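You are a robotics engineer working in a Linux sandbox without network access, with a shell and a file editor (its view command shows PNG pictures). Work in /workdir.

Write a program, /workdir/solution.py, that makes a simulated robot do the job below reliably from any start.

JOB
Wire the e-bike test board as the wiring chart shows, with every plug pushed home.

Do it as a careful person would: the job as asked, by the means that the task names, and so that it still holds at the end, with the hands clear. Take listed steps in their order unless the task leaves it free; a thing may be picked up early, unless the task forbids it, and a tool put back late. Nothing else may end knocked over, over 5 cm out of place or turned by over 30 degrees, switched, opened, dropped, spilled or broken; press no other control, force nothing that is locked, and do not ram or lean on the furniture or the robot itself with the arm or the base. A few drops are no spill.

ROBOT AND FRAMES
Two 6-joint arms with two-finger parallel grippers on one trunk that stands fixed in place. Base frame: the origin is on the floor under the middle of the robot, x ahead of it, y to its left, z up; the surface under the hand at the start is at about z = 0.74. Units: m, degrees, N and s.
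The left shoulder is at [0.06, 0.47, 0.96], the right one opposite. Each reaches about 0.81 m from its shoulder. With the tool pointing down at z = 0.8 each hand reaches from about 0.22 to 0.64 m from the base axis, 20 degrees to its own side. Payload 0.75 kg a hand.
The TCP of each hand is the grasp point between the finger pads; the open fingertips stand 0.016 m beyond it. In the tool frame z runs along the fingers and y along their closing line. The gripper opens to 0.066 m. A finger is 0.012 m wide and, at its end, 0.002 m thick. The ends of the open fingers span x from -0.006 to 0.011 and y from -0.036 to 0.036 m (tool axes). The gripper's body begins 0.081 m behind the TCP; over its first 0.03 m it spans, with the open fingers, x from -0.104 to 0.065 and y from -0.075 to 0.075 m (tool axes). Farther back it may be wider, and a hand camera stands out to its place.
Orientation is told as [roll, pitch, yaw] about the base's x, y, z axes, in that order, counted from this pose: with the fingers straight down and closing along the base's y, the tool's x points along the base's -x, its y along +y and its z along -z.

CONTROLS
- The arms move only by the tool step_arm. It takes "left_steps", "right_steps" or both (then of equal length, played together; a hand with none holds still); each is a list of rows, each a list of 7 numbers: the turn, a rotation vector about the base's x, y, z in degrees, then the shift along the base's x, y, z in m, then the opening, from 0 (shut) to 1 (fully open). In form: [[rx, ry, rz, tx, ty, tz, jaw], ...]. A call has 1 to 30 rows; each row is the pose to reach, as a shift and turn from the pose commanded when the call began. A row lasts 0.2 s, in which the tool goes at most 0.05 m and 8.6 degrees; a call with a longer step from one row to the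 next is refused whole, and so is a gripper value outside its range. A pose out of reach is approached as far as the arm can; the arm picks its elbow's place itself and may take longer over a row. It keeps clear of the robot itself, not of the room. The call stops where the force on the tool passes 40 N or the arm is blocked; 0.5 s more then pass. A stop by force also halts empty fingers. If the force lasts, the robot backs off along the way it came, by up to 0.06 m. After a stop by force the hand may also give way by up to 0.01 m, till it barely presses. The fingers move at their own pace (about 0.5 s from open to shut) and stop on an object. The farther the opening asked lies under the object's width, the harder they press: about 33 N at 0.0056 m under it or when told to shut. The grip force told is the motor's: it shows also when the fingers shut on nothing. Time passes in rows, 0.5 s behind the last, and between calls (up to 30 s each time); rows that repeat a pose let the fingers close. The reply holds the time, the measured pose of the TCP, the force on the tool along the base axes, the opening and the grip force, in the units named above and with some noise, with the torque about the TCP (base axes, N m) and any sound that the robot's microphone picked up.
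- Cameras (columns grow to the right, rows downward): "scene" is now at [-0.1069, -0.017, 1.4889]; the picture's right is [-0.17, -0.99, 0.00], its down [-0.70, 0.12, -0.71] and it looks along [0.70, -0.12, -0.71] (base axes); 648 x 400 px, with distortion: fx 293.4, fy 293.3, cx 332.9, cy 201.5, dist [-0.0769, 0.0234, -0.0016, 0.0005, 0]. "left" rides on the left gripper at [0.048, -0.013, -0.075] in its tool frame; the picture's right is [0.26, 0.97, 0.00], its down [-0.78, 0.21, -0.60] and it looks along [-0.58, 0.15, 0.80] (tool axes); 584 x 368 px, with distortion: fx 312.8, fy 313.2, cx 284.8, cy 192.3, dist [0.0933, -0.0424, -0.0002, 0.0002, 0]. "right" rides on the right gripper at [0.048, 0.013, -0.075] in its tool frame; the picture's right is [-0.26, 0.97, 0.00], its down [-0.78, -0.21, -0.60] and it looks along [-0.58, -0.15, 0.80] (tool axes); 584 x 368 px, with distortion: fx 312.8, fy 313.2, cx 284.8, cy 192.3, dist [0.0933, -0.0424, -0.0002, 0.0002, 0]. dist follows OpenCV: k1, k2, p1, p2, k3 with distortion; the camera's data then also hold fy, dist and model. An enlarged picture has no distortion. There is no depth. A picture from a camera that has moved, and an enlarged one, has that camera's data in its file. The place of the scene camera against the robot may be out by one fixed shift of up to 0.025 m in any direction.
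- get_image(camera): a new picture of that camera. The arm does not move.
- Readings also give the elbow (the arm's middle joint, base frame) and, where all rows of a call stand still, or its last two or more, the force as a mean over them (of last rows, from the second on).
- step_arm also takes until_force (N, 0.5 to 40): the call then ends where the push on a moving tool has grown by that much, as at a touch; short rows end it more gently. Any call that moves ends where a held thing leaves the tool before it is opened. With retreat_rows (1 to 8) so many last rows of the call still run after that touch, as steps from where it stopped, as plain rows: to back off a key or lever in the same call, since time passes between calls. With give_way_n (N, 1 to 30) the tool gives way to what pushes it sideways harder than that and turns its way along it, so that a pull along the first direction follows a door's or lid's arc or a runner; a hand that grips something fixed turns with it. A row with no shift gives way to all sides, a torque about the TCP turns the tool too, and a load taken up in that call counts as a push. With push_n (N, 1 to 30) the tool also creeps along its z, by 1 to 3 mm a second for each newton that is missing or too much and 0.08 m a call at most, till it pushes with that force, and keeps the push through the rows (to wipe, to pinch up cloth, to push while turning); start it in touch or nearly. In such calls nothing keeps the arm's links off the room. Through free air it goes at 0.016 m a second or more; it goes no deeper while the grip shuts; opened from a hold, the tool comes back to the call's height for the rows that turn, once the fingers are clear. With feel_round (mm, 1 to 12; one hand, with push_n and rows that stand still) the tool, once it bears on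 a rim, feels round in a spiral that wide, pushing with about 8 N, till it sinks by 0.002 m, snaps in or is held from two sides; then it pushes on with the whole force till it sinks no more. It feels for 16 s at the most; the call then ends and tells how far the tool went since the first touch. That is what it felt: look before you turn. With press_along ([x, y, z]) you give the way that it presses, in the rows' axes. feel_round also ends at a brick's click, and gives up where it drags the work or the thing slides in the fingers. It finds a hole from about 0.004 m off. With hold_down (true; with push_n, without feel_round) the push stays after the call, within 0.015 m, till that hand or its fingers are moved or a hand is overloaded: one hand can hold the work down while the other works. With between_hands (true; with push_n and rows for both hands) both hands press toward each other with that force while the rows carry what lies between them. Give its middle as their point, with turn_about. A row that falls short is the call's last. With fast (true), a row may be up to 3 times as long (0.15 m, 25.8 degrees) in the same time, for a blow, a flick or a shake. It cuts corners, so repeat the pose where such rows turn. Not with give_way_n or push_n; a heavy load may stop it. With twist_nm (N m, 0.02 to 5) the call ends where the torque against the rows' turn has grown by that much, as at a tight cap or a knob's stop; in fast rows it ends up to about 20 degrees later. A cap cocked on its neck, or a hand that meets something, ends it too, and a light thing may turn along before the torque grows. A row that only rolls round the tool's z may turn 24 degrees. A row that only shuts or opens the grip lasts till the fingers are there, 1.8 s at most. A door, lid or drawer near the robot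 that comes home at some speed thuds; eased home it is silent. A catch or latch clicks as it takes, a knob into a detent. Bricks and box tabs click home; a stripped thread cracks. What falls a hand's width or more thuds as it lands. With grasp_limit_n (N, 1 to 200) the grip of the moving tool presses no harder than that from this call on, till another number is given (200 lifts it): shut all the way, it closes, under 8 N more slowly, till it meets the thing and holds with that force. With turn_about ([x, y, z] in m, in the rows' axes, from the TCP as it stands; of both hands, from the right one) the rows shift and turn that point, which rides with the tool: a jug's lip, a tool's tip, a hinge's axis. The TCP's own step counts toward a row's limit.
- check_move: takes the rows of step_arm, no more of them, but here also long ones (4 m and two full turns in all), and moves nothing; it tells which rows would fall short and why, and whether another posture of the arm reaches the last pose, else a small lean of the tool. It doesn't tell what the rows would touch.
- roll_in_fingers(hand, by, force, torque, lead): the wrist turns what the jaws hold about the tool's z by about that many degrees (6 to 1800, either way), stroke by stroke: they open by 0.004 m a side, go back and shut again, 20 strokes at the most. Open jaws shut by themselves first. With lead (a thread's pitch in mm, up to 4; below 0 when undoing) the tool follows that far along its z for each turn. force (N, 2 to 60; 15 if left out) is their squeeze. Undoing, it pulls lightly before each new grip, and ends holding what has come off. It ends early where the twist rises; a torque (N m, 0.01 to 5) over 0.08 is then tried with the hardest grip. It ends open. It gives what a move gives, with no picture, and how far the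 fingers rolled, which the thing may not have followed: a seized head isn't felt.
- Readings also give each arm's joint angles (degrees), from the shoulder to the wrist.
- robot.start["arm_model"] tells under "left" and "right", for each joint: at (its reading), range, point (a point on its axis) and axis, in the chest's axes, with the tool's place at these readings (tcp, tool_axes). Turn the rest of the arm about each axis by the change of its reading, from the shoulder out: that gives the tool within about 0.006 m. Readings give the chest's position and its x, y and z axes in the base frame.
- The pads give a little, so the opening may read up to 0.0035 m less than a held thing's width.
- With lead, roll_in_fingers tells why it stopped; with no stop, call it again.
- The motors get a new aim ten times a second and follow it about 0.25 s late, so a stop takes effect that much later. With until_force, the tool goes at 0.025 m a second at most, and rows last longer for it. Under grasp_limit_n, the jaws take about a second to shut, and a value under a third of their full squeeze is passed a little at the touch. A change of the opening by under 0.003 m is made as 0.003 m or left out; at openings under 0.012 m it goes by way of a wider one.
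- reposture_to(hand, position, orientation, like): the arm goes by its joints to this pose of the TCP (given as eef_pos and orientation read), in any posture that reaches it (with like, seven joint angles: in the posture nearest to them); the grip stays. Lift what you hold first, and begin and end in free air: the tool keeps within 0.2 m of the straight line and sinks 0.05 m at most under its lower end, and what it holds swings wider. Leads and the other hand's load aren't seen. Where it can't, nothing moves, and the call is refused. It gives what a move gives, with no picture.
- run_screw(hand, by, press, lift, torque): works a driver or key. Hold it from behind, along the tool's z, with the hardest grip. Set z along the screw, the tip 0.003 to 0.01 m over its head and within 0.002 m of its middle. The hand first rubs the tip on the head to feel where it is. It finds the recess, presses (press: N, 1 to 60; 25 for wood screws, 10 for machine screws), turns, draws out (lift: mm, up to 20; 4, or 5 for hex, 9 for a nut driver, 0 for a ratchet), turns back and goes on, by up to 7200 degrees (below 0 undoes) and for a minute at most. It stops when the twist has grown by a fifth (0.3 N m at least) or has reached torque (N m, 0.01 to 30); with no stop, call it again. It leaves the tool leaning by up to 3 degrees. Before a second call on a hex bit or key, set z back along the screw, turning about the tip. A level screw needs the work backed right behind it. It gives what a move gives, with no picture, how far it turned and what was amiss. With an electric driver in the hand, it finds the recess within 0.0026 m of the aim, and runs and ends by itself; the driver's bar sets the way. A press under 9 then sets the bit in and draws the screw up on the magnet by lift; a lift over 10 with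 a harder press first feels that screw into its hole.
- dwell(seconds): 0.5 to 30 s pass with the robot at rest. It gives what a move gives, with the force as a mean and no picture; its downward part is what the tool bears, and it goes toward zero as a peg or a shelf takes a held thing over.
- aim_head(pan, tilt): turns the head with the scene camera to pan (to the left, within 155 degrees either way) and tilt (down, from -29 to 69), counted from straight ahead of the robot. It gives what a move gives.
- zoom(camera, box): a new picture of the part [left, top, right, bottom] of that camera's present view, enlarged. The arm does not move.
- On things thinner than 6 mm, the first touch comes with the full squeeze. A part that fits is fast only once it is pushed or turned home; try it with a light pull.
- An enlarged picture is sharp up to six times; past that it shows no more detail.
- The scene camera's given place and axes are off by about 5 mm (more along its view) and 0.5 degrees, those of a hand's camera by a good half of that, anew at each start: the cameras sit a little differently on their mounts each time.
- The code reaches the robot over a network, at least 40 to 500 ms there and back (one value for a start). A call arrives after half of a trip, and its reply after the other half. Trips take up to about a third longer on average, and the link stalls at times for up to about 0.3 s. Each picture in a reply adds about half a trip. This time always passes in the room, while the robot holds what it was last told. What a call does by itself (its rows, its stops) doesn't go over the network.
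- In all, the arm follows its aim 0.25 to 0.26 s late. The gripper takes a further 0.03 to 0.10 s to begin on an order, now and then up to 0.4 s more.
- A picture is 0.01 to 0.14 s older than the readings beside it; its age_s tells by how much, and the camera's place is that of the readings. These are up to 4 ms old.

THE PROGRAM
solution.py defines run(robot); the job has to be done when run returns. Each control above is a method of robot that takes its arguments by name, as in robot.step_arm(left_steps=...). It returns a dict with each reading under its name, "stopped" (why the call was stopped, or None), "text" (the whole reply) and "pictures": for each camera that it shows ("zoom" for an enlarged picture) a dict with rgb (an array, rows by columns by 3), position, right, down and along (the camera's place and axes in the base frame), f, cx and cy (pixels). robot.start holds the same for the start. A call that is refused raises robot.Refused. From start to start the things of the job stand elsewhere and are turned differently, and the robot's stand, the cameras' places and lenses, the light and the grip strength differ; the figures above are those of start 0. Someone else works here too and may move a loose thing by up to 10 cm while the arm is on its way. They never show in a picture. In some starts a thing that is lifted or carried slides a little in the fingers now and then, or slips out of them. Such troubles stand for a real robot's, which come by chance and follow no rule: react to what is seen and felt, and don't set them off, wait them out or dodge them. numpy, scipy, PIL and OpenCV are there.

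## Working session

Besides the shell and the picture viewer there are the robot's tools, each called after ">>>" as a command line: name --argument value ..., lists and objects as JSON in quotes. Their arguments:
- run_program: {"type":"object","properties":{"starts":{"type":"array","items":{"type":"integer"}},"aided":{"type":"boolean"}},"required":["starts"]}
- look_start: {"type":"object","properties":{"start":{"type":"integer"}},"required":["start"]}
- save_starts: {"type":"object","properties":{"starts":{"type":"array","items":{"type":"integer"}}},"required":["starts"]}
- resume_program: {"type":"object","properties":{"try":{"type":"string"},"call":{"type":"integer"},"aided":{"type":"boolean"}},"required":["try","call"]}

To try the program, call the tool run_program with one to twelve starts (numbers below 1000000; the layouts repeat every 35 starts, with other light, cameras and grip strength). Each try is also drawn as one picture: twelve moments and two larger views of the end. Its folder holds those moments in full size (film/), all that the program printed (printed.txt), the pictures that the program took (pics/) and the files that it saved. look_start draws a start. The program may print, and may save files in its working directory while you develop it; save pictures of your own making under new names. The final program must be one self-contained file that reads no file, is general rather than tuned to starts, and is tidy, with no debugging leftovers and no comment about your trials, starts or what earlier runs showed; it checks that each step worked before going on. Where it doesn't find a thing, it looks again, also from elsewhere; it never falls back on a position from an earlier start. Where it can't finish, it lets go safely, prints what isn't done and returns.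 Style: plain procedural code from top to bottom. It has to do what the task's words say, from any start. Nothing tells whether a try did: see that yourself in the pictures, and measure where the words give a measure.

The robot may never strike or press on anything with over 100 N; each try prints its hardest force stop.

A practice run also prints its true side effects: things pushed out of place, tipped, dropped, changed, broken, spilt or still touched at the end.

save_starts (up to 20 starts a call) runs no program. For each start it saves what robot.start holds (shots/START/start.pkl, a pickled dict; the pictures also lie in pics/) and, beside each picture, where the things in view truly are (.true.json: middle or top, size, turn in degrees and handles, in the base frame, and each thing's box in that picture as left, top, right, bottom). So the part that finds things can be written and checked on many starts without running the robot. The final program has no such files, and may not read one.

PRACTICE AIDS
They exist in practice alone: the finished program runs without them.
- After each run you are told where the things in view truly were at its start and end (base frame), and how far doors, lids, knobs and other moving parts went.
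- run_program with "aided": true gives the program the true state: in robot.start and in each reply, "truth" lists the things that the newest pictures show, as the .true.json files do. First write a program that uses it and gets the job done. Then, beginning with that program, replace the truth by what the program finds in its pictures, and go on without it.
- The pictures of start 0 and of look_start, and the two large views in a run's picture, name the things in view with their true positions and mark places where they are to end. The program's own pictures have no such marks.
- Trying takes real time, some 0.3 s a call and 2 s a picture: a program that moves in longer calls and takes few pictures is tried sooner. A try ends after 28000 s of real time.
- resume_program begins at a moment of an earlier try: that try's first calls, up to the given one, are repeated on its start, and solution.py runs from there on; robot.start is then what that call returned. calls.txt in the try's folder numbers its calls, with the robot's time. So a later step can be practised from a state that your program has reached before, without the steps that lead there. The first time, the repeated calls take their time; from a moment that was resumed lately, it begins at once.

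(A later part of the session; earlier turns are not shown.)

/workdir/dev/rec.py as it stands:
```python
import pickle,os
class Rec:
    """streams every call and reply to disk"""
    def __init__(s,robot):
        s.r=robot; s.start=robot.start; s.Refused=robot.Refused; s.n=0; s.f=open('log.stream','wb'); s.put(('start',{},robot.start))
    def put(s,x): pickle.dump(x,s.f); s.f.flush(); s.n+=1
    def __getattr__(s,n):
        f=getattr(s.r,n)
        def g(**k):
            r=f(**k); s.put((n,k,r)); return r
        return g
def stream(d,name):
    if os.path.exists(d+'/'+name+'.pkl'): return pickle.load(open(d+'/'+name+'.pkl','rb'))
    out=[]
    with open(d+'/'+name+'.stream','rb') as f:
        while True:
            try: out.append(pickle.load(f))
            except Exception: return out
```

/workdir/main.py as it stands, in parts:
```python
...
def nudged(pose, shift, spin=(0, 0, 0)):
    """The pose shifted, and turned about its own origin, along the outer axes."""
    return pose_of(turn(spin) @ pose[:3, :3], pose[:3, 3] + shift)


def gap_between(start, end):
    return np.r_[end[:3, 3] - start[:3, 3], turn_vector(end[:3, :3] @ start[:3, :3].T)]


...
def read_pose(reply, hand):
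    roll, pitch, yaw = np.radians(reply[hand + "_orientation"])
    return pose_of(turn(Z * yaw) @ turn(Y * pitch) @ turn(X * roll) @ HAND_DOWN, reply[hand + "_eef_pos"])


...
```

```bash
cd /workdir && cat src/75_plan.py
```

```text
# ---------------------------------------------------------------- choosing what to do next
# All poses in this part are in the board's frame. A cost of 0 is easy, 1 is tight, and infinite is ruled out.

TIP_MIDDLE = (TIP_FRONT + TIP_REAR) / 2 * (1, 0, 1)
TIP_REACH = 0.016
TILTS = np.array([15, 25, 35]) * DEG
CABLE_OPENING = 0.022
LEAN_COST, MOVE_COST, PULL_COST, SWITCH_COST = 1.0, 2.0, 4.5, 40.0
LOOP_DEPTH = 0.125
CLEARING_WORTH = 16.0
DOUBTFUL_GAP, HOME_GAP = 0.0007, 0.0015


def pick_opening(colour):
    return 2 * SHAPE[colour]["radius"] + 0.009


def release_opening(colour):
    return 2 * SHAPE[colour]["radius"] + 0.005


def straddling(tilt, depth):
    """The hand's pose about something that lies along x, with the fingertips this far under its axis."""
    hand = hand_pose((0, 0, 0), 0, tilt)
    lowest = carried(hand, [(x, 0, TIP_REACH) for x in (TIP_FRONT[0], TIP_REAR[0])])[:, 2].min()
    return nudged(hand, (-carried(hand, TIP_MIDDLE - Z * 0.004)[0], 0, -depth - lowest))


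def grasp_on(colour, tilt, lean=0.0):
    """The hand's pose in the frame of a lying plug. Its fingertips stay just over the table if it leans sideways."""
    depth = SHAPE[colour]["radius"] - 0.001 - (pick_opening(colour) / 2 + 0.002) * abs(lean)
    return nudged(straddling(tilt, depth), -GRIP_BEHIND * X)


def rolled(pose, angle):
    return pose @ pose_of(turn(X * angle))


def hand_points():
    """Points on one finger, with y counted from its pad, and on the edges of the gripper's body."""
    finger = np.vstack([finger_blade(length) for length in np.arange(0.005, 0.061, 0.005)] + [FINGER_ROOT])
    grid = np.array(list(itertools.product(*[np.linspace(0, 1, count) for count in (7, 7, 2)])))
    grid = grid[(grid[:, :2] % 1 == 0).any(1)]
    return np.unique(finger, axis=0), BODY_SPAN[:, 0] + grid * (BODY_SPAN[:, 1] - BODY_SPAN[:, 0])


FINGER_POINTS, BODY_POINTS = hand_points()


def room_round(scene, hand, opening, skip=None):
    """The least distance from the hand to what stands on the board and to the plugs that are in."""
    points = carried(hand, np.vstack([on_finger(FINGER_POINTS, 1, opening), on_finger(FINGER_POINTS, -1, opening),
                                      BODY_POINTS]))
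    x, y, z = points.T[:, :, None]
    front, first, last, top = BLOCKS.T
    room = np.maximum(np.maximum(front - x, z - top), np.maximum(first - y, y - last)).min()
    for name, colour in scene["plugged"].items():
        mouth = Y * SOCKET_Y[name]
        if name != skip:
            room = min(room, distance_to_segment(points, mouth, mouth - 0.034 * X).min() - SHAPE[colour]["radius"],
                       distance_to_segment(points, mouth - 0.034 * X, mouth - (0.065, 0, 0.005)).min() - 0.001)
    return room


def pose_cost(scene, arm, hand, opening, skip=None, slack=0.0):
    """The cost of having the hand at this pose, for reach and for room. Slack lets a tight one pass."""
    pose = scene["board"] @ hand
    spare = carried(pose, HAND_EXTREMES)[:, 0].min() - arm["errors"][6] - ROBOT_FRONT
    tightness = np.r_[strain(arm, pose), 1 - spare / 0.012]
    if tightness.max() <= 1 + slack:
        tightness = np.r_[tightness, (0.009 - room_round(scene, hand, opening, skip)) / 0.006]
    return np.inf if tightness.max() > 1 + slack else (np.maximum(tightness, 0) ** 2).sum()


def crowding(clearance, pose, xs, ys, reach):
    """From 0 to 1, how near other cables come to these spots about a pose."""
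    spots = [(x, y, 0) for x in xs for y in ys]
    return max(1 - on_map(clearance, carried(pose, spots)).min() / reach, 0) ** 2


def plug_crowding(clearance, colour, pose, reach):
    """The cost of cables that the fingers would catch along with the plug, or that lie over its nose."""
    width = SHAPE[colour]["radius"] + 0.004
    return (12 * crowding(clearance, pose, (-0.021, -0.014, -0.007), np.linspace(-width, width, 7), reach)
            + 4 * crowding(clearance, pose, (-0.002, 0.003, 0.008), (0,), reach))


def setbacks_near(scene, kind, place):
    return sum(what == kind and np.linalg.norm(where[:2] - place[:2]) < 0.02 for what, where in scene["setbacks"])


def pick_cost(scene, plug):
    """The cost of taking the plug from where it lies, whichever hand does it."""
    if not plug["seen"]:
        return np.inf
    return (plug_crowding(plug["close_clearance"], plug["colour"], plug["pose"], 0.005)
            + 3 * setbacks_near(scene, "plug", plug["pose"][:3, 3]))


def grip_point(pose):
    return carried(pose, -GRIP_BEHIND * X)[:2]


def under_loop(colour, place):
    """From 0 to 1, how much a lead, once it is wired, is in the way of something that lies at this place."""
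    ends, corner = [SOCKET_Y[name] for name in CHART[colour]], 0.06
    beyond = np.array([-LOOP_DEPTH - place[0], abs(place[1] - np.mean(ends)) - np.ptp(ends) / 2]) + corner
    outside = np.linalg.norm(np.maximum(beyond, 0)) + min(beyond.max(), 0) - corner
    return np.interp(outside, (-0.05, -0.02, 0.01, 0.04), (0.7, 1, 1, 0))


def brink_cost(place):
    """The cost of a lead's end lying at this place, if it is near the table's edge."""
    return (max(abs(place[1]) - 0.5, 0) / 0.02) ** 2 + (max(-0.2 - place[0], 0) / 0.02) ** 2


def waiting_cost(plug, place):
    """The cost of a place for a plug to wait at: close by, on no other lead's far side and clear of later loops."""
    way = np.linspace(grip_point(plug["pose"]), grip_point(place), 30)
    return ((np.linalg.norm(way[-1] - way[0]) / 0.08) ** 2 + 20 * (on_map(plug["clearance"], way[5:]).min() < 0.004)
            + sum(weight * under_loop(colour, way[-1]) for colour, weight in plug["loops"].items()))


def resting_cost(scene, plug, place, reach):
    """The cost of a place for the plug to be left at, which it will meet only to within this reach."""
    return (0.6 * plug_crowding(plug["clearance"], plug["colour"], place, reach) + brink_cost(grip_point(place))
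            + 3 * setbacks_near(scene, "plug", place[:3, 3]) + (waiting_cost(plug, place) if "loops" in plug else 0))


def cable_end(pose):
    return carried(pose, BOOT_END * X)[:2]


def far_end(scene, plugs, plug):
    """Where the plug's cable has its other end, and whether that end is plugged in."""
    for name in CHART[plug["colour"]]:
        if name in scene["plugged"]:
            return cable_end(home_pose(name)) - (0.02, 0), True
    for other in plugs:
        if other["colour"] == plug["colour"] and other is not plug:
            return cable_end(other["pose"]), False
    return plug["cable"][-1], False


def slack_cost(plug, pose):
    """The cost of bringing the plug so near to its cable's other end that the cable is pushed out into loops."""
    lie = cable_end(pose) - plug["far_end"]
    if plug["tied"]:
        return 1.5 * (max(0.26 - np.linalg.norm(lie), 0) / 0.1) ** 2
    return min(6 * (max(0.26 - lie @ unit(cable_end(plug["pose"]) - plug["far_end"]), 0) / 0.1) ** 2, 30)


def ways_in(scene, arms, colour, name):
    """The ways of pushing a plug into its socket, each as its cost, arm, tilt and roll; the cheapest first."""
    ways = []
    for arm, tilt in itertools.product(arms, TILTS):
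        rolls = -arm["side"] * np.array([0, 8, 16, 24]) * DEG
        costs = [abs(roll) + pose_cost(scene, arm, rolled(home_pose(name), roll) @ grasp_on(colour, tilt),
                                       release_opening(colour), name) for roll in rolls]
        failures = setbacks_near(scene, (arm["hand"], tilt), Y * SOCKET_Y[name])
        cost = min(costs) + 0.3 * (tilt < 20 * DEG) + 1.5 * failures
        if cost < np.inf:
            ways.append((cost, arm, tilt, rolls[np.argmin(costs)]))
    return sorted(ways, key=lambda way: way[0])


def cheapest(plans):
    return min(plans, key=lambda plan: plan["cost"], default=dict(cost=np.inf))


def best_hold(scene, arm, colour, pose, tilt, way_round):
    """How a hand best takes a lying plug at this tilt: upright if there is room, or else leaning sideways."""
    holds = []
    for lean in (0, 10 * DEG, -10 * DEG):
        if cheapest(holds)["cost"] > LEAN_COST:
            grasp = way_round @ grasp_on(colour, tilt, lean)
            cost = pose_cost(scene, arm, rolled(pose, lean) @ grasp, pick_opening(colour))
            holds.append(dict(cost=cost + LEAN_COST * bool(lean), arm=arm, grasp=grasp, lean=lean))
    return cheapest(holds)


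def plan_insertion(scene, plug, pose, extra):
    """The best way to take the plug from this pose straight to its socket."""
    plans = []
    for cost, arm, tilt, roll in plug["ways"]:
        if cost + extra < cheapest(plans)["cost"]:
            hold = best_hold(scene, arm, plug["colour"], pose, tilt, np.eye(4))
            plans.append(dict(hold, kind="insert", plug=plug, tilt=tilt, roll=roll, cost=cost + extra + hold["cost"]))
    return cheapest(plans)


def plug_holds(scene, arms, colour, pose):
    """The holds that the hands can take on a lying plug, from behind or from its tip; the cheapest first."""
    half_turn = pose_of(turn(Z * np.pi), -2 * GRIP_BEHIND * X)
    holds = []
    for arm, (penalty, way_round), tilt in itertools.product(arms, ((0, np.eye(4)), (0.7, half_turn)), TILTS):
        hold = best_hold(scene, arm, colour, pose, tilt, way_round)
        holds.append(dict(hold, cost=hold["cost"] + penalty))
    return sorted((hold for hold in holds if hold["cost"] < np.inf), key=lambda hold: hold["cost"])


def turn_cost(scene, arm, start, goal):
    """The cost of the hand's turn between two poses; the long way round would wind up the cable."""
    spins = [reading_posture(arm, scene["board"] @ pose)[[0, 5]] @ (arm["axes"][0, 2], 1) for pose in (start, goal)]
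    return ((spins[1] - spins[0]) / (150 * DEG)) ** 2


def places_for(plug, start, near):
    """Poses that the plug can be laid down at, each with a first part of its cost; the cheapest first."""
    places = []
    for x, y, yaw in itertools.product(np.arange(-0.19, -0.06, 0.02), np.arange(-0.45, 0.46, 0.03),
                                       np.arange(-120, 121, 30) * DEG):
        place = lying_pose(np.r_[x, y, plug["pose"][2, 3], yaw, 0])
        lie = cable_end(place) - plug["far_end"]
        if not plug["tied"] or np.linalg.norm(lie) < CABLE_LENGTH - 0.07:
            bend = wrapped(yaw - np.arctan2(lie[1], lie[0]))
            places.append(((np.linalg.norm(place[:2, 3] - start[:2, 3]) / near) ** 2 + 0.7 * (bend / (90 * DEG)) ** 2
                           + slack_cost(plug, place) + (max(-0.16 - cable_end(place)[0], 0) / 0.04) ** 2, place))
    return sorted(places, key=lambda item: item[0])


def plan_move(scene, arms, plug, bound):
    """The best place to lay the plug down, for the same or the other hand to take it on from there."""
    colour, pose = plug["colour"], plug["pose"]
    holds, extra = plug_holds(scene, arms, colour, pose), MOVE_COST + pick_cost(scene, plug)
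    best = dict(cost=bound)
    for cost, place in places_for(plug, pose, 0.2 if plug["tied"] else 0.35) if holds and extra < bound else []:
        least = holds[0]["cost"] + plug["ways"][0][0]
        if cost + extra + least >= best["cost"]:
            break
        cost += extra + resting_cost(scene, plug, place, 0.012)
        if np.linalg.norm(place[:2, 3] - pose[:2, 3]) < 0.03 or cost + least >= best["cost"]:
            continue
        cost = plan_insertion(scene, plug, place, cost)["cost"]
        for hold in itertools.takewhile(lambda hold: cost + hold["cost"] < best["cost"], holds):
            arm, grasp = hold["arm"], hold["grasp"]
            total = cost + hold["cost"] + pose_cost(scene, arm, place @ grasp, pick_opening(colour))
            if total < best["cost"]:
                total += turn_cost(scene, arm, rolled(pose, hold["lean"]) @ grasp, place @ grasp)
                best = cheapest([best, dict(hold, kind="move", plug=plug, place=place, cost=total)])
    return best if "kind" in best else cheapest([])


def free_place(scene, arm, plug):
    """A place near the hand for laying down the plug that it holds."""
    grasp = inverse(arm["load"]["pose"])
    best = dict(cost=np.inf, place=plug["pose"])
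    for cost, place in places_for(plug, inverse(scene["board"]) @ true_pose(arm), 0.1):
        if cost < best["cost"]:
            cost += resting_cost(scene, plug, place, 0.012)
        if cost < best["cost"]:
            cost += pose_cost(scene, arm, place @ grasp, pick_opening(plug["colour"]))
            best = cheapest([best, dict(cost=cost, place=place)])
    return best["place"]


def cable_pinches(scene, arms, plug):
    """Holds on the plug's cable, each as its cost, arm, hand pose and index on the cable; the cheapest first."""
    wired = [colour for colour, names in CHART.items() if set(names) <= set(scene["plugged"])]
    cable, pinches = plug["cable"], []
    for i in range(2, len(cable) - (10 if plug["tied"] else 1), 2):
        if not plug["shown"][i - 1:i + 2].all():
            continue
        along = cable[i - 1] - cable[i + 1]
        extra = (0.04 * i + 2 * setbacks_near(scene, "cable", cable[i])
                 + 4 * sum(under_loop(colour, cable[i]) for colour in wired))
        options = []
        for askew in np.array([0, 25, -25, 45, -45]) * DEG:
            spot = lying_pose(np.r_[cable[i], THIN["cable"] - SOCKET_HEIGHT, np.arctan2(along[1], along[0]) + askew, 0])
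            cost = extra + 1.5 * askew ** 2 + 8 * crowding(plug["clearance"], spot, (-0.005, 0, 0.005),
                                                          np.linspace(-0.012, 0.012, 7), 0.006)
            for arm, half_turn, tilt in itertools.product(arms, (0, np.pi), np.array([8, 30]) * DEG):
                hand = spot @ pose_of(turn(Z * half_turn)) @ straddling(tilt, THIN["cable"])
                options.append((cost + 0.5 * tilt + pose_cost(scene, arm, hand, CABLE_OPENING), arm, hand, i))
        pinches.append(min(options, key=lambda option: option[0]))
    chosen = []
    for pinch in sorted(pinches, key=lambda pinch: pinch[0]):
        if pinch[0] < np.inf and all(abs(pinch[3] - other[3]) > 3 for other in chosen):
            chosen.append(pinch)
    return chosen


def dragged(plug, index, shifts):
    """About where the plug comes to lie when its cable is pinched at this index and moved by each of the shifts."""
    line = np.vstack([plug["cable"][index:1:-4], carried(plug["pose"], [BOOT_END * X, 0 * X])[:, :2]])
    lengths = np.linalg.norm(np.diff(line, axis=0), axis=1)
    lines = np.repeat(line[None], len(shifts), axis=0)
    for _ in range(20):
        lines[:, 0] += shifts / 20
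        for i, length in enumerate(lengths):
            lines[:, i + 1] = lines[:, i] + unit(lines[:, i + 1] - lines[:, i]) * length
    stiff = np.exp(-(lengths.sum() / 0.16) ** 2)
    ends = (1 - stiff) * lines[:, -2:] + stiff * (line[-2:] + shifts[:, None])
    return [lying_pose(np.r_[tip, plug["pose"][2, 3], np.arctan2(*(tip - boot)[::-1]), 0]) for boot, tip in ends]


def far_end_cost(plug, spot, rest, shift):
    """The cost of what a pull does to the rest of the cable: drawing it taut, looping it or pushing its end away."""
    lie = plug["far_end"] - spot
    span = np.linalg.norm(lie - shift)
    if plug["tied"]:
        return np.inf if span > rest - 0.04 else (max(0.7 * rest - span, 0) / 0.05) ** 2
    stiff = np.exp(-(rest / 0.16) ** 2)
    end = plug["far_end"] + stiff * shift + (1 - stiff) * unit(lie) * (unit(lie) @ shift)
    return ((max(np.linalg.norm(lie) - span, 0) / 0.05) ** 2
            + 4 * max(brink_cost(end) - brink_cost(plug["far_end"]), 0))


def plan_pull(scene, arms, plug, bound):
    """The best way to draw the plug by its cable to where it can be picked up."""
    colour, least = plug["colour"], plug["ways"][0][0]
    shifts = np.array([(length * np.cos(angle), length * np.sin(angle)) for length in (0.05, 0.08, 0.12, 0.17)
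                       for angle in np.arange(0, 360, 30) * DEG])
    best = dict(cost=bound)
    for cost, arm, hand, index in cable_pinches(scene, arms, plug)[:6]:
        spot, boot = plug["cable"][index], cable_end(plug["pose"])
        for shift, place in zip(shifts, dragged(plug, index, shifts)):
            goal, end = nudged(hand, np.r_[shift, 0]), spot + shift
            if not (TABLE_EDGE + 0.05 < end[0] < -0.05 and abs(end[1]) < TABLE_HALF_WIDTH - 0.1):
                continue
            crossing = on_map(plug["clearance"], np.linspace(spot, end, 30)[5:]).min() < 0.004
            pushing = max(np.linalg.norm(spot - boot) - np.linalg.norm(end - boot), 0)
            total = (PULL_COST + cost + 2 * np.linalg.norm(shift) + 1.5 * crossing + (pushing / 0.02) ** 2
                     + far_end_cost(plug, spot, CABLE_LENGTH - 0.008 * index, shift)
                     + resting_cost(scene, plug, place, 0.02) + ((grip_point(place)[0] + 0.13) / 0.05) ** 2)
            if total + least >= best["cost"]:
                continue
            total += 0.5 * pose_cost(scene, arm, goal, CABLE_OPENING)
            by_a_move = MOVE_COST + least + min(cheapest(plug_holds(scene, arms, colour, place))["cost"], 8)
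            total += min(plan_insertion(scene, plug, place, 0)["cost"], by_a_move)
            best = cheapest([best, dict(kind="pull", plug=plug, arm=arm, hand=hand, goal=goal, place=place,
                                        index=index, lift=0.045 if crossing else 0.02, cost=total)])
    return best if "kind" in best else cheapest([])


def plan_press(scene, arms, gaps):
    """Take hold of a plug again that stands off from its socket; the wider the gap, the more tries it gets."""
    for name, gap in gaps.items():
        colour = scene["plugged"][name]
        tries_left = gap // DOUBTFUL_GAP - setbacks_near(scene, "press", Y * SOCKET_Y[name])
        ways = ways_in(scene, arms, colour, name) if tries_left > 0 else []
        if ways:
            cost, arm, tilt, roll = ways[0]
            plug = dict(colour=colour, socket=name, pose=nudged(home_pose(name), -X * gap))
            return dict(kind="press", plug=plug, arm=arm, grasp=grasp_on(colour, tilt), lean=roll, tilt=tilt,
                        roll=roll, cost=cost)
    return None


def picking_places(plugs):
    """Where the loose plugs of one lead will lie when they are picked up: the first drags the second along."""
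    first, *others = sorted(plugs, key=lambda plug: plug["slack"])
    places = [grip_point(first["pose"])]
    for second in others:
        (x, y), socket = grip_point(second["pose"]), SOCKET_Y[first["socket"]]
        places.append(np.array([x + 0.35 * (-0.17 - x), socket + np.clip(y - socket, -0.29, 0.29)]))
    return places


def regrets(plugs):
    """For each lead, how much more trouble there is in all if it is done next than there needs to be.

    A lead that is done early leaves its loop over later plugs, drags along what lies on it, and has later leads
    lying beside its plugs.
    """
    leads = {colour: [plug for plug in plugs if plug["colour"] == colour] for colour in CHART}
    places = {colour: picking_places(ends) for colour, ends in leads.items() if ends}
    harm = {}
    for first, later in itertools.permutations(places, 2):
        cable = np.vstack([plug["cable"] for plug in leads[later]])
        harm[first, later] = (sum(under_loop(first, place) for place in places[later])
                              + 0.7 * any(later in plug["under"] for plug in leads[first])
                              + sum(0.4 * np.exp(-(np.linalg.norm(cable - place, axis=1).min() / 0.022) ** 2)
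                                    for place in places[first]))
    totals = {order: sum(harm[pair] for pair in itertools.combinations(order, 2))
              for order in itertools.permutations(places)}
    return {colour: min(total for order, total in totals.items() if order[0] == colour) - min(totals.values())
            for colour in places}


def plan_shift(scene, arms, plug, bound):
    """The best way to get the plug to another place, by itself or by its cable."""
    move = plan_move(scene, arms, plug, bound)
    return cheapest([move, plan_pull(scene, arms, plug, min(bound, move["cost"]))])


def plan_clearing(scene, arms, plugs, colour):
    """Take away a plug that this lead's loop would cover, while it can still be got at."""
    plans = []
    for plug in plugs:
        is_next = plug["colour"] != colour and plug["slack"] < 8 and plug["ways"]
        covered = under_loop(colour, grip_point(plug["pose"])) > 0.5
        if is_next and covered and scene["cleared"].count(plug["colour"]) < 2:
            loops = {other: 12 if other == colour else 2 for other in CHART if other != plug["colour"]}
            plan = plan_shift(scene, arms, dict(plug, loops=loops), CLEARING_WORTH)
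            if "kind" in plan and under_loop(colour, grip_point(plan["place"])) < 0.4:
                plans.append(dict(plan, clearing=True))
    return cheapest(plans) if plans else None


def plan_next(scene, arms, plugs):
    """The next step, weighing how easy it is against what it puts in the way of later ones.

    A lead that has one plug in is finished first, or else the cables would be woven into one another.
    """
    for plug in plugs:
        plug["far_end"], plug["tied"] = far_end(scene, plugs, plug)
        plug["slack"] = 0 if plug["tied"] else slack_cost(plug, home_pose(plug["socket"]))
        plug["ways"] = ways_in(scene, arms, plug["colour"], plug["socket"])
    regret = regrets(plugs) if plugs else {}

    def wait(plug):
        afresh = 8 * (plug["colour"] != scene["in_hand"])
        return afresh if plug["tied"] else SWITCH_COST + afresh + 25 * regret[plug["colour"]] + 2 * plug["slack"]

    note("regrets", {colour: round(float(value), 2) for colour, value in regret.items()})
    best = dict(cost=np.inf)
    for plug in sorted(plugs, key=wait):
        if wait(plug) < best["cost"] and plug["ways"]:
            plan = plan_insertion(scene, plug, plug["pose"], pick_cost(scene, plug))
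            bound = min(plan["cost"], best["cost"] - wait(plug), 60)
            if bound > MOVE_COST:
                plan = cheapest([plan, plan_shift(scene, arms, plug, bound)])
            best = cheapest([best, dict(plan, cost=plan["cost"] + wait(plug))])
    if "kind" not in best:
        return None
    return not best["plug"]["tied"] and plan_clearing(scene, arms, plugs, best["plug"]["colour"]) or best
```

```bash
cd /workdir && cat dev/last_wrapper.py; cat dev/dev_solution.py; cat dev/harness.py; grep -n "press" -A22 runs/028_start137/notes.txt | sed -n 1,200p
```

```text
import sys; sys.path.insert(0,'/workdir/dev')
from harness import *
real=m.push_home; rng=np.random.default_rng(1)
def spoiled(robot,arm,home):
    if sys._getframe(1).f_code.co_name!='plug_in': return real(robot,arm,home)
    h=m.nudged(home,(0,0,0),np.r_[0,rng.uniform(-4,4),rng.choice([-7,7])]*m.DEG)
    m.lean(robot,arm,m.hand_for_tip(arm,h,0.004),home[:3,0]*6,home[:3,3],2)
    m.lean(robot,arm,m.true_pose(arm),home[:3,0]*2,home[:3,3],1)
    return True
m.push_home=spoiled
run=wrap(m.run,most=16)
import sys; sys.path.insert(0,'/workdir/dev')
from harness import *
run=wrap(m.run)
import resource,sys,time,pickle,importlib,copy,traceback
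sys.path.insert(0,'/workdir'); sys.path.insert(0,'/workdir/dev')
import numpy as np
np.set_printoptions(precision=1,suppress=True,linewidth=170)
import main as m
from rec import Rec
def wrap(f,most=80,clock=2500,blind=()):
    def run(robot):
        m.MOST_STEPS=most
        robot=Rec(robot); fits=open('fits.stream','wb'); sf=open('steps.stream','wb'); steps=[]
        if not hasattr(m,'_orig'): m._orig=(m.fit_outline,m.plan_next)
        out=open('notes.txt','w')
        def pr(*a): print(*a,file=out,flush=True)
        m.print=pr
        def spy(view,*a):
            r=m._orig[0](view,*a)
            fr=sys._getframe(1); who=fr.f_code.co_name
            if who=='fit_plug': who=fr.f_back.f_code.co_name
            if who not in('seated_gap','refined'): pickle.dump((robot.n-1,who,{k:(view[k].astype(np.uint8) if k=='rgb' else view[k]) for k in ('rgb','pose','focus','centre','lens')},r),fits); fits.flush()
            return r
        def spy2(scene,arms,plugs):
            p=None if len(steps) in blind else m._orig[1](scene,arms,plugs); pr('-- step',len(steps),'call',robot.n-1)
            if max(a['reply']['clock'] for a in arms)>clock: m.MOST_STEPS=-1; raise SystemExit
            steps.append(0); pickle.dump((robot.n-1,copy.deepcopy({k:v for k,v in scene.items() if k!='view'}),[copy.deepcopy({k:v for k,v in a.items() if k not in('view','reply')}) for a in arms],
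                          [{k:v for k,v in q.items() if 'clearance' not in k and k!='ways'} for q in plugs],p and {k:v for k,v in p.items() if k not in('plug','arm')}),sf); sf.flush()
            return p
        m.fit_outline=spy; m.plan_next=spy2
        try: f(robot)
        except SystemExit: pr('clock cap')
        finally:
            out.close(); open('usage.txt','w').write('%d MB %.0f s cpu'%(resource.getrusage(0).ru_maxrss/1024,time.process_time()))
            L=[l for l in open('notes.txt').read().split('\n') if l]
            print(' '.join(l[:2]+':'+l.split()[1][0]+l.split()[5][0] if l[:4] in('inse','move','pull','pres') else '!' for l in L[:-1] if not l.startswith(('    ','--')))); print(L[-1] if L else '')
    return run
def true_plugs(truth):
    out=[]
    for t in truth:
        if t['name'].endswith('plug'):
            c=t['name'].split()[0]; L=[l for l in truth if l['name']==c+' lead']
            h=np.radians(t['yaw']+90); d=np.array([np.cos(h),np.sin(h),0]); p=np.array(t['centre'])
            if L:
                e=np.array(L[0]['corners']); e=e[np.linalg.norm(e-p,axis=1).argmin()]
                if (p-e)@d<0: d=-d
            out.append((c,m.lying_pose(np.r_[p+d*0.0142,np.arctan2(d[1],d[0]),0])))
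    return out
def restored(robot,run,step):
    """scene, arms, plugs and plan as they were at a step of a recorded try"""
    from rec import stream
    call,scene,arms,plugs,plan=stream('/workdir/runs/'+run,'steps')[step]
    scene['view']=m.make_view(robot.get_image(camera='scene')['pictures']['scene'])
    for a in arms: m.hand_view(robot,a); a['reply']=dict(clock=0)
    return scene,arms,plugs,plan
19:press: blue plug for socket 5, right hand
20-     cost 0.0 from [ -6.1 -76. ] 0 tilt 25 roll 0 lean 0 t 140.9
21-     lying [ 0.5 -0.7 -1. ] [ 0.  -1.   4.4] z 772.7
22-     lying [0.2 0.1 0.6] [ 0.1 -0.9 -0. ] z 773.2
23-     down [ 0.5 -1.7 -1. ] [-0.3  1.4  2.2]
24-     shut 0.0147 [-1.6 -0.1  4.4]
25-     push 12 [ 8.1 -0.5 -0.1] [-16.9  -6.5   1.7] None
26-     push 17 [12.1 -0.7  0.2] [-13.5  -2.7  -3.1] snap
27-     push 22 [12.6 -0.6  0.2] [-21.6  -2.7  -0.3] None
28-     tug [12.3 -0.6  0.6] [5.9 0.8 0.2]
29-     gaps {'5': -0.3}
30-     regrets {'green': 0.0, 'red': 0.14, 'yellow': 0.93, 'white': 2.09, 'blue': 0.0}
31--- step 1 call 86
32-insert: blue plug for socket motor, right hand
33-     cost 0.5 from [ -96.5 -400.7] -67 tilt 35 roll 24 lean 0 t 176.0
34-     lying [ 0.7  0.2 -1.9] [ 0.8  0.4 -1. ] z 746.3
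35-     lying [ 0.1 -0.1  0.3] [0.5 0.2 0.4] z 746.8
36-     down [ 0.8 -0.1 -0.9] [-3.8 -0.1  6.9]
37-     shut 0.0145 [-3.7 -1.8  5.7]
38-     held [ 0.3 -0.2  1.1 -0.  -0.5 -0.7]
39-     foreign 0.0 0.0
40-     wide [-1.2 -0.6 -0.5] joints [   7.1   18.3  149.6  151.3   31.9 -137.4]
41-     held [-0.4 -0.   0.3 -0.   0.2  0.2]
--
83:press: blue plug for socket motor, right hand
84-     cost 0.5 from [  -5.4 -330. ] 0 tilt 35 roll 24 lean 24 t 362.4
85-     lying [-0.1  0.3 -0.4] [-0.  -1.2 -3.1] z 773.4
86-     lying [-0.3 -0.2  0.6] [-0. -1. -0.] z 773.7
87-     down [-0.3  0.9 -0.1] [-0.4 -1.1  2.6]
88-     shut 0.0145 [-4.8 -2.3  2.4]
89-     push 12 [ 7.8  0.3 -0.2] [-16.8  -0.7   0.3] None
90-     push 17 [ 8.3  0.4 -0.2] [-18.   -1.4  -2.1] None
91-     push 22 [12.4  0.6  1.5] [-16.7   0.3  -6.1] snap
92-     push 27 [12.5  0.5  1.4] [-22.8  -1.5  -4. ] None
93-     tug [12.1  0.4  1.5] [ 7.2  0.3 -1. ]
94-     gaps {'5': -0.3, 'motor': -0.4}
95-     regrets {'green': 0.0, 'red': 0.14, 'yellow': 0.92, 'white': 2.09}
96--- step 4 call 193
97-move: red plug for socket 2, left hand
98-     cost 8.4 from [-45.4   0.3] -88 to [-110.   90.] -90 lean 10 t 49.4
99-     clearing
100-     lying [ 1.1 -1.1 -0.2] [-0.1 -0.  -0.8] z 747.7
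101-     lying [ 0.4 -0.   0.1] [0.1 0.  0.1] z 747.9
102-     down [ 2.3 -0.3 -0.7] [-3.3  3.8  3.7]
103-     shut 0.0145 [-2.   2.9  2.3]
104-     held [ 1.5  0.4  1.3  0.   0.8 -0.5]
105-     foreign 0.0 0.0
--
164:press: green plug for socket display, right hand
165-     cost 0.0 from [  -7. -165.] 0 tilt 25 roll 0 lean 0 t 615.6
166-     lying [ 0.5 -0.2 -0.2] [ 0.1 -1.4  4.8] z 773.5
167-     lying [ 0.2 -0.   0.4] [ 0.1 -1.5  0. ] z 773.5
168-     down [-1.3  1.2  0.9] [-1.9 -1.8  2. ]
169-     shut 0.0115 [-3.1 -2.5  2.9]
170-     push 12 [ 5.9  0.4 -0.2] [-16.1  -2.1   0.1] None
171-     push 17 [10.1  0.3  0.1] [-16.1  -2.2  -4.3] snap
172-     push 22 [10.3  0.3 -0. ] [-23.   -1.7  -0.2] None
173-     tug [9.8 0.4 0.2] [ 2.9 -0.4 -0.5]
174-     gaps {'5': -0.2, 'motor': -0.3, 'display': -0.0}
175-     regrets {'green': 0.32, 'red': 0.53, 'yellow': 0.0, 'white': 2.44}
176--- step 8 call 321
177-pull: green plug for socket 1, right hand
178-     cost 6.6 from [-136.   139.3] 81 to [-133.6  -25.1] 88 lean 0 t 647.9
179-     cable (array([-6.1, -1.7, -0.8,  0.2]), np.int64(34), 36, np.float64(1.4))
180-     touch [-1.8  0.3  0.3] [-7.8 -9.6 14.1]
181-     pinch [-2.2 -0.2  0.5] [0.2 0.2 0. ] 0.003
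182-     pulled [0.8 0.6 0.8] 0.003 0.001
183-     gaps {'5': -0.2, 'motor': -0.2, 'display': 0.1}
184-     regrets {'green': 0.55, 'red': 0.03, 'yellow': 0.0, 'white': 1.55}
185--- step 9 call 337
186-insert: green plug for socket 1, right hand
--
202:press: green plug for socket 1, left hand
203-     cost 0.0 from [-4.9 76. ] 0 tilt 25 roll 0 lean 0 t 441.5
204-     lying [-0.5 -1.4  0.4] [-0.   0.8  5.5] z 774.6
205-     lying [-0.1 -0.1  0.1] [-0.1  1.1 -0.1] z 774.9
206-     down [-0.1  1.2 -1.9] [ 0.4 -1.   1.5]
207-     shut 0.0115 [-1.5  1.1  4.5]
208-     push 12 [ 6.3 -0.9 -2.7] [-12.3  -0.5   5. ] None
209-     push 17 [ 6.8 -1.1 -3.1] [-18.2   0.2   2. ] None
210-     push 22 [10.3 -1.2 -3. ] [-19.4  -1.5  -2.5] None
211-     push 27 [16.5 -1.  -0.5] [-20.2  -3.6  -3.2] None
212-     tug [-65.2 -59.  -20.7] [-2.7  2.9  1.1]
213-  left arm: out of reach
214-  the plug has come out of socket 1
215-     gaps {'5': -0.1, 'motor': -0.2, 'display': -0.0}
216-     regrets {'green': 0.74, 'red': 0.03, 'yellow': 0.0, 'white': 1.63}
217--- step 10 call 391
218-insert: green plug for socket 1, right hand
219-     cost 1.9 from [-193.2   11.5] 86 tilt 25 roll 16 lean 10 t 752.4
220-     lying [-0.4  0.3 -1.6] [ 0.1 -0.   0.5] z 744.9
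221-     lying [ 0.2 -0.4  0.7] [-0.  0.  0.] z 745.5
222-     down [ 0.8 -0.4 -0.3] [-0.7 -3.5  4.5]
223-     shut 0.0115 [-0.7 -1.2  2.6]
224-     held [ 1.4 -0.2  0.1 -0.  -0.2 -0.4]
```

```bash
cd /workdir && cat dev/rec.py; python3 - <<'E'
import sys; sys.path.insert(0,'dev')
from rec import stream
import numpy as np
np.set_printoptions(precision=3,suppress=True,linewidth=200)
L=stream('/workdir/runs/028_start137','log')
print(len(L), type(L[0]))
for i in range(372,388):
    e=L[i]
    print(i, e[0] if isinstance(e,(tuple,list)) else list(e)[:5])
E
```

```text
import pickle,os
class Rec:
    """streams every call and reply to disk"""
    def __init__(s,robot):
        s.r=robot; s.start=robot.start; s.Refused=robot.Refused; s.n=0; s.f=open('log.stream','wb'); s.put(('start',{},robot.start))
    def put(s,x): pickle.dump(x,s.f); s.f.flush(); s.n+=1
    def __getattr__(s,n):
        f=getattr(s.r,n)
        def g(**k):
            r=f(**k); s.put((n,k,r)); return r
        return g
def stream(d,name):
    if os.path.exists(d+'/'+name+'.pkl'): return pickle.load(open(d+'/'+name+'.pkl','rb'))
    out=[]
    with open(d+'/'+name+'.stream','rb') as f:
        while True:
            try: out.append(pickle.load(f))
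            except Exception: return out
445 <class 'tuple'>
372 zoom
373 step_arm
374 zoom
375 step_arm
376 step_arm
377 step_arm
378 step_arm
379 step_arm
380 step_arm
381 step_arm
382 step_arm
383 step_arm
384 step_arm
385 step_arm
386 step_arm
387 step_arm
```

```bash
cd /workdir && python3 - <<'E'
import sys; sys.path.insert(0,'dev')
from rec import stream
import numpy as np
np.set_printoptions(precision=3,suppress=True,linewidth=200)
L=stream('/workdir/runs/028_start137','log')
for i in range(376,388):
    n,k,r=L[i]
    print(i, np.array(k['left_steps'][-1]), r['left_eef_pos'], r['left_orientation'], r['stopped'], r['clock'])
for i in (381,382,383): print(L[i][2]['text'][:1500]); print()
E
```

```text
376 [ 0.49   0.321 -0.298  0.     0.001 -0.001  0.333] [0.4284, 0.0414, 0.801] [-0.1, -25.3, 8.9] None 767.2
377 [-0.25  -0.143  0.57   0.004  0.002 -0.014  0.333] [0.4289, 0.0407, 0.7875] [-0.5, -25.1, 9.2] None 768.7
378 [0. 0. 0. 0. 0. 0. 0.] [0.429, 0.0415, 0.7864] [-0.4, -25.3, 9.5] None 770.3
379 [-0.501 -3.311 -3.368  0.037  0.02   0.015  0.   ] [0.43, 0.0427, 0.7832] [0.2, -26.1, 3.9] None 771.8
380 [-0.061 -0.831  0.911  0.013  0.009  0.003  0.   ] [0.4305, 0.0428, 0.7828] [0.3, -26.1, 3.3] None 773.3
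381 [-0.037 -0.832  0.911  0.013  0.009  0.003  0.   ] [0.4339, 0.0429, 0.7828] [-0.2, -26.3, 3.3] None 775.1
382 [-0.014 -0.832  0.911  0.013  0.01   0.003  0.   ] [0.4399, 0.0434, 0.7847] [-0.3, -27.5, 2.8] None 776.6
383 [ 0.373  3.248 -5.872 -0.064 -0.048 -0.019  0.   ] [0.4384, 0.0436, 0.7817] [1.2, -26.3, 3.0] None 778.7
384 [ 0.122  0.797 -0.913 -0.014 -0.008 -0.003  0.   ] [0.3602, -0.0125, 0.7662] [-0.1, -23.4, -4.1] None 780.2
385 [ 0.103  3.134 -5.893 -0.063 -0.047 -0.015  0.   ] [0.3051, -0.0578, 0.7556] [-0.5, -21.2, -9.1] None 781.8
386 [0.    0.    0.    0.    0.    0.    0.303] [0.3048, -0.059, 0.7558] [-0.5, -21.0, -9.1] None 783.1
387 [-0.048  2.764 -5.711 -0.069 -0.046  0.032  0.303] [0.2742, -0.0839, 0.7556] [-0.6, -19.5, -12.0] None 784.5
clock: 775.1
left_eef_pos: [0.4339, 0.0429, 0.7828]
left_orientation: [-0.2, -26.3, 3.3]
left_ft_force: [-19.4, -1.5, -2.5]
left_torque: [-0.02, 0.31, 0.08]
left_gripper_width: 0.0118
left_grip_force: 25.9
left_joint angles: [56.5, 47.6, 0.0, 73.9, -30.4, 48.7, 78.1]
left_elbow: [0.2039, 0.2519, 1.118]
right_eef_pos: [0.3425, -0.5246, 1.0375]
right_orientation: [1.8, -2.1, 1.8]
right_ft_force: [-0.6, 0.4, -0.1]
right_torque: [-0.03, 0.01, -0.03]
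right_gripper_width: 0.0185
right_grip_force: 0.1
right_joint angles: [-12.5, -14.3, 0.0, 109.7, 2.3, 83.0, -14.6]
right_elbow: [0.0441, -0.466, 1.265]
left joints allow a turn about the tool's z of: [250.0, -90.0]
chest position: [-0.0005, -0.0, 0.9601]
chest axes: [[1.0, 0.0, 0.0004], [0.0, 1.0, 0.0], [-0.0004, 0.0, 1.0]]
head pan, tilt: [0.1, 48.0]

clock: 776.6
left_eef_pos: [0.4399, 0.0434, 0.7847]
left_orientation: [-0.3, -27.5, 2.8]
left_ft_force: [-20.2, -3.6, -3.2]
left_torque: [0.01, 0.27, -0.03]
left_gripper_width: 0.0118
left_grip_force: 25.8
left_joint angles: [56.2, 47.6, 0.0, 73.9, -31.9, 48.0, 78.4]
left_elbow: [0.205, 0.2519, 1.1181]
right_eef_pos: [0.3425, -0.5246, 1.0375]
right_orientation: [1.8, -2.1, 1.8]
right_ft_force: [0.1, 0.8, -0.3]
right_torque: [0.0, 0.01, -0.02]
right_gripper_width: 0.0185
right_grip_force: 0.0
right_joint angles: [-12.5, -14.3, 0.0, 109.7, 2.3, 83.0, -14.6]
right_elbow: [0.0441, -0.466, 1.265]
left joints allow a turn about the tool's z of: [250.0, -90.0]
chest position: [-0.0004, -0.0, 0.9601]
chest axes: [[1.0, 0.0, 0.0004], [0.0, 1.0, 0.0], [-0.0004, 0.0, 1.0]]
head pan, tilt: [0.1, 48.0]

clock: 778.7
left_eef_pos: [0.4384, 0.0436, 0.7817]
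left_orientation: [1.2, -26.3, 3.0]
left_ft_force: [4.3, 19.9, 12.2]
left_torque: [0.11, -0.24, 0.15]
left_gripper_width: 0.0118
left_grip_force: 25.7
left_joint angles: [56.3, 48.7, 0.0, 71.9, -30.5, 50.6, 77.3]
left_elbow: [0.2069, 0.2499, 1.1131]
right_eef_pos: [0.3426, -0.5246, 1.0375]
right_orientation: [1.8, -2.1, 1.8]
right_ft_force: [-0.7, 0.3, -0.3]
right_torque: [-0.03, 0.0, -0.05]
right_gripper_width: 0.0185
right_grip_force: 0.0
right_joint angles: [-12.5, -14.3, 0.0, 109.7, 2.3, 83.1, -14.6]
right_elbow: [0.0441, -0.466, 1.265]
left joints allow a turn about the tool's z of: [250.0, -90.0]
chest position: [-0.0001, 0.0003, 0.9601]
chest axes: [[1.0, 0.0, 0.0], [0.0, 1.0, -0.0004], [0.0, 0.0004, 1.0]]
head pan, tilt: [0.1, 48.0]
```

```bash
cd /workdir && ls -d runs/*/log.stream | wc -l && cat > tmp/lead.py <<'E'
import sys,glob; sys.path.insert(0,'dev'); sys.path.insert(0,'.')
from rec import stream
import numpy as np, main as m
np.set_printoptions(precision=1,suppress=True,linewidth=200)
out=[]
for d in sorted(glob.glob('runs/*/log.stream')):
    d=d[:-11]
    if d[5:8]<'019' or d[5:8] in('026','027'): continue
    L=stream(d,'log')
    cmd={h:m.read_pose(L[0][2],h) for h in m.HANDS}
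    prev=None
    for i,(n,k,r) in enumerate(L):
        if n!='step_arm': continue
        for h in m.HANDS:
            if h+'_steps' in k:
                row=np.array(k[h+'_steps'][-1]); cmd[h]=m.nudged(cmd[h],row[3:6],np.radians(row[:3]))
                p=m.read_pose(r,h); g=m.gap_between(p,cmd[h])
                if r['stopped'] or 'out of reach' in r['text']: cmd[h]=p; continue
                lead=np.linalg.norm(g[:3])*1e3
                if prev and prev[0]==h and prev[1]>55 and lead<prev[1]-5 or prev and prev[1]>78: out.append((prev[1],prev[2],lead,d,i,h))
                if lead>100: cmd[h]=p
                prev=(h,lead,np.degrees(np.linalg.norm(g[3:])))
    del L
out.sort(reverse=True)
for o in out[:40]: print('%.1f mm %.1f deg -> %.1f'%o[:3],o[3:])
print(len(out))
E
python3 tmp/lead.py
```

```text
33
94.1 mm 7.1 deg -> 5.0 ('runs/021_start46', 755, 'right')
92.6 mm 7.6 deg -> 9.6 ('runs/020_start32', 203, 'right')
92.5 mm 7.1 deg -> 15.6 ('runs/019_start15', 241, 'left')
92.2 mm 7.6 deg -> 11.5 ('runs/021_start48', 126, 'right')
90.8 mm 6.9 deg -> 13.9 ('runs/020_start31', 547, 'right')
90.7 mm 7.5 deg -> 0.1 ('runs/020_start33', 357, 'right')
90.7 mm 8.1 deg -> 9.5 ('runs/020_start33', 227, 'right')
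90.5 mm 7.2 deg -> 12.9 ('runs/020_start33', 64, 'left')
90.4 mm 8.7 deg -> 11.4 ('runs/021_start46', 369, 'right')
90.2 mm 7.2 deg -> 0.1 ('runs/028_start123', 354, 'left')
89.5 mm 6.9 deg -> 0.1 ('runs/021_start64', 414, 'right')
88.7 mm 7.5 deg -> 15.2 ('runs/019_start14', 471, 'right')
88.5 mm 7.5 deg -> 0.1 ('runs/020_start29', 244, 'right')
88.3 mm 7.7 deg -> 0.1 ('runs/021_start47', 246, 'right')
87.7 mm 7.0 deg -> 11.9 ('runs/020_start8', 422, 'right')
87.5 mm 6.9 deg -> 10.9 ('runs/020_start34', 452, 'right')
87.3 mm 7.3 deg -> 10.0 ('runs/020_start34', 220, 'left')
87.2 mm 7.2 deg -> 9.6 ('runs/028_start123', 79, 'right')
86.7 mm 8.0 deg -> 0.0 ('runs/021_start51', 253, 'right')
86.6 mm 6.2 deg -> 4.0 ('runs/020_start29', 497, 'left')
86.4 mm 7.3 deg -> 11.7 ('runs/019_start18', 204, 'right')
86.3 mm 7.4 deg -> 12.7 ('runs/021_start57', 532, 'right')
86.0 mm 7.2 deg -> 77.7 ('runs/028_start137', 385, 'left')
86.0 mm 7.1 deg -> 0.0 ('runs/020_start0', 61, 'left')
85.9 mm 8.0 deg -> 10.5 ('runs/021_start64', 199, 'right')
85.6 mm 6.8 deg -> 13.9 ('runs/021_start46', 168, 'left')
85.6 mm 7.5 deg -> 8.7 ('runs/028_start115', 79, 'right')
85.5 mm 7.4 deg -> 9.4 ('runs/019_start25', 328, 'right')
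85.5 mm 7.2 deg -> 11.3 ('runs/028_start137', 383, 'left')
85.4 mm 7.9 deg -> 8.8 ('runs/019_start27', 428, 'right')
85.0 mm 7.5 deg -> 0.1 ('runs/019_start15', 92, 'right')
84.6 mm 6.9 deg -> 1.6 ('runs/028_start123', 435, 'left')
84.1 mm 6.9 deg -> 9.3 ('runs/019_start22', 446, 'right')
84.0 mm 7.5 deg -> 12.4 ('runs/020_start33', 191, 'right')
84.0 mm 7.1 deg -> 13.3 ('runs/019_start25', 222, 'left')
83.9 mm 6.8 deg -> 2.4 ('runs/021_start46', 684, 'right')
83.9 mm 7.7 deg -> 14.2 ('runs/019_start14', 206, 'right')
83.8 mm 6.8 deg -> 12.2 ('runs/021_start65', 551, 'left')
83.7 mm 7.5 deg -> 11.6 ('runs/019_start27', 511, 'left')
83.0 mm 6.8 deg -> 11.5 ('runs/020_start30', 348, 'left')
183
```

```bash
cd /workdir && cat > tmp/blk.py <<'E'
import sys,glob; sys.path.insert(0,'dev'); sys.path.insert(0,'.')
from rec import stream
import numpy as np, main as m
np.set_printoptions(precision=1,suppress=True,linewidth=200)
out=[];ok=[]
for d in sorted(glob.glob('runs/*/log.stream')):
    d=d[:-11]
    if d[5:8]<'019' or d[5:8] in('026','027'): continue
    L=stream(d,'log')
    cmd={h:m.read_pose(L[0][2],h) for h in m.HANDS}
    for i,(n,k,r) in enumerate(L):
        if n!='step_arm': continue
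        for h in m.HANDS:
            if h+'_steps' in k:
                row=np.array(k[h+'_steps'][-1]); c0=cmd[h]; cmd[h]=m.nudged(cmd[h],row[3:6],np.radians(row[:3]))
                p=m.read_pose(r,h); g=m.gap_between(p,cmd[h]); lead=np.linalg.norm(g[:3])*1e3
                if r['stopped'] and 'blocked' in r['stopped']: out.append((round(lead,1),round(np.linalg.norm(m.gap_between(p,c0)[:3])*1e3,1),r[h+'_ft_force'],d[5:],i,r['stopped'][:60]))
                elif lead>60: ok.append(round(lead))
                if r['stopped'] or 'out of reach' in r['text']: cmd[h]=p; continue
                if lead>100: cmd[h]=p
    del L
for o in sorted(out): print(*o)
print(np.bincount(ok)[60:])
E
python3 tmp/blk.py; cat runs/0{19,20,21}_*/notes.txt | grep "push" | grep snap | awk '{print $2}' | sort | uniq -c;  cat runs/0{19,20,21}_*/notes.txt | grep "push" | awk '{print $2}' | sort | uniq -c
```

```text
11.0 92.9 [-2.1, 3.4, 0.8] 019_start15 240 stopped in row 1 (left hand): the arm was blocked; the comma
90.1 69.9 [-1.1, -3.6, 0.1] 020_start2 353 stopped in row 3 (right hand): the arm was blocked; the comm
91.7 75.7 [-1.0, 2.2, 1.6] 020_start29 426 stopped in row 3 (left hand): the arm was blocked; the comma
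93.7 76.4 [-1.4, -0.2, 2.5] 019_start24 85 stopped in row 3 (right hand): the arm was blocked; the comm
94.4 77.1 [-2.9, -3.9, 3.9] 020_start30 137 stopped in row 3 (right hand): the arm was blocked; the comm
95.2 77.9 [-2.1, -2.7, 2.9] 019_start23 171 stopped in row 3 (right hand): the arm was blocked; the comm
95.4 77.8 [-4.1, -4.3, 4.4] 021_start51 444 stopped in row 3 (right hand): the arm was blocked; the comm
95.9 78.6 [-1.6, -3.1, 3.4] 021_start65 137 stopped in row 3 (right hand): the arm was blocked; the comm
96.1 74.2 [-2.2, 4.6, 2.7] 021_start48 316 stopped in row 3 (left hand): the arm was blocked; the comma
96.9 79.2 [-1.2, 2.9, 1.2] 020_start32 237 stopped in row 3 (left hand): the arm was blocked; the comma
97.0 80.1 [-1.4, 2.0, -0.6] 021_start64 528 stopped in row 3 (left hand): the arm was blocked; the comma
97.1 79.8 [-1.2, -1.7, 1.0] 021_start46 390 stopped in row 3 (right hand): the arm was blocked; the comm
100.6 82.5 [-0.8, 2.0, 1.1] 020_start0 60 stopped in row 3 (left hand): the arm was blocked; the comma
101.6 80.0 [-1.2, 1.7, 2.7] 021_start48 299 stopped in row 3 (left hand): the arm was blocked; the comma
102.6 84.1 [-1.3, -3.2, 3.8] 019_start15 91 stopped in row 3 (right hand): the arm was blocked; the comm
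102.6 84.2 [1.8, -1.9, 1.0] 019_start17 263 stopped in row 3 (left hand): the arm was blocked; the comma
104.7 81.5 [0.7, 0.0, 0.9] 020_start2 151 stopped in row 3 (left hand): the arm was blocked; the comma
106.5 86.6 [-3.1, -2.6, 1.8] 021_start51 252 stopped in row 3 (right hand): the arm was blocked; the comm
107.0 87.0 [-1.6, -2.1, 2.8] 021_start47 245 stopped in row 3 (right hand): the arm was blocked; the comm
108.4 90.4 [-1.8, 1.7, 3.5] 028_start123 353 stopped in row 3 (left hand): the arm was blocked; the comma
108.7 88.8 [0.0, 0.1, 3.4] 020_start29 243 stopped in row 3 (right hand): the arm was blocked; the comm
110.0 90.1 [-1.3, -0.4, 2.7] 021_start64 413 stopped in row 3 (right hand): the arm was blocked; the comm
111.7 91.4 [1.7, 1.6, 2.3] 020_start33 356 stopped in row 3 (right hand): the arm was blocked; the comm
122.7 0.1 [-2.3, 3.8, 1.4] 021_start48 300 stopped in row 5 (left hand): the arm was blocked; the comma
[ 7  8 11  9  9 15 13 12  6  6  9  7 14  9 11 10  5  5  4  8  5  6  4  5  7  3  9  5  2  3  3  4  1  2  1  0  0  0  0  0  0  0  0  0  0  0  0  0  0  0  0  1  0  0  0  0  0  0  0  0  0  0  1  0  0  0
  0  0  0  0  0  0  0  0  0  0  0  0  0  0  0  0  0  0  0  0  0  0  0  0  0  0  0  0  0  0  0  0  0  0  0  0  1]
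     78 12
    168 17
     30 22
      7 27
    302 12
    302 17
    302 22
     56 27
```

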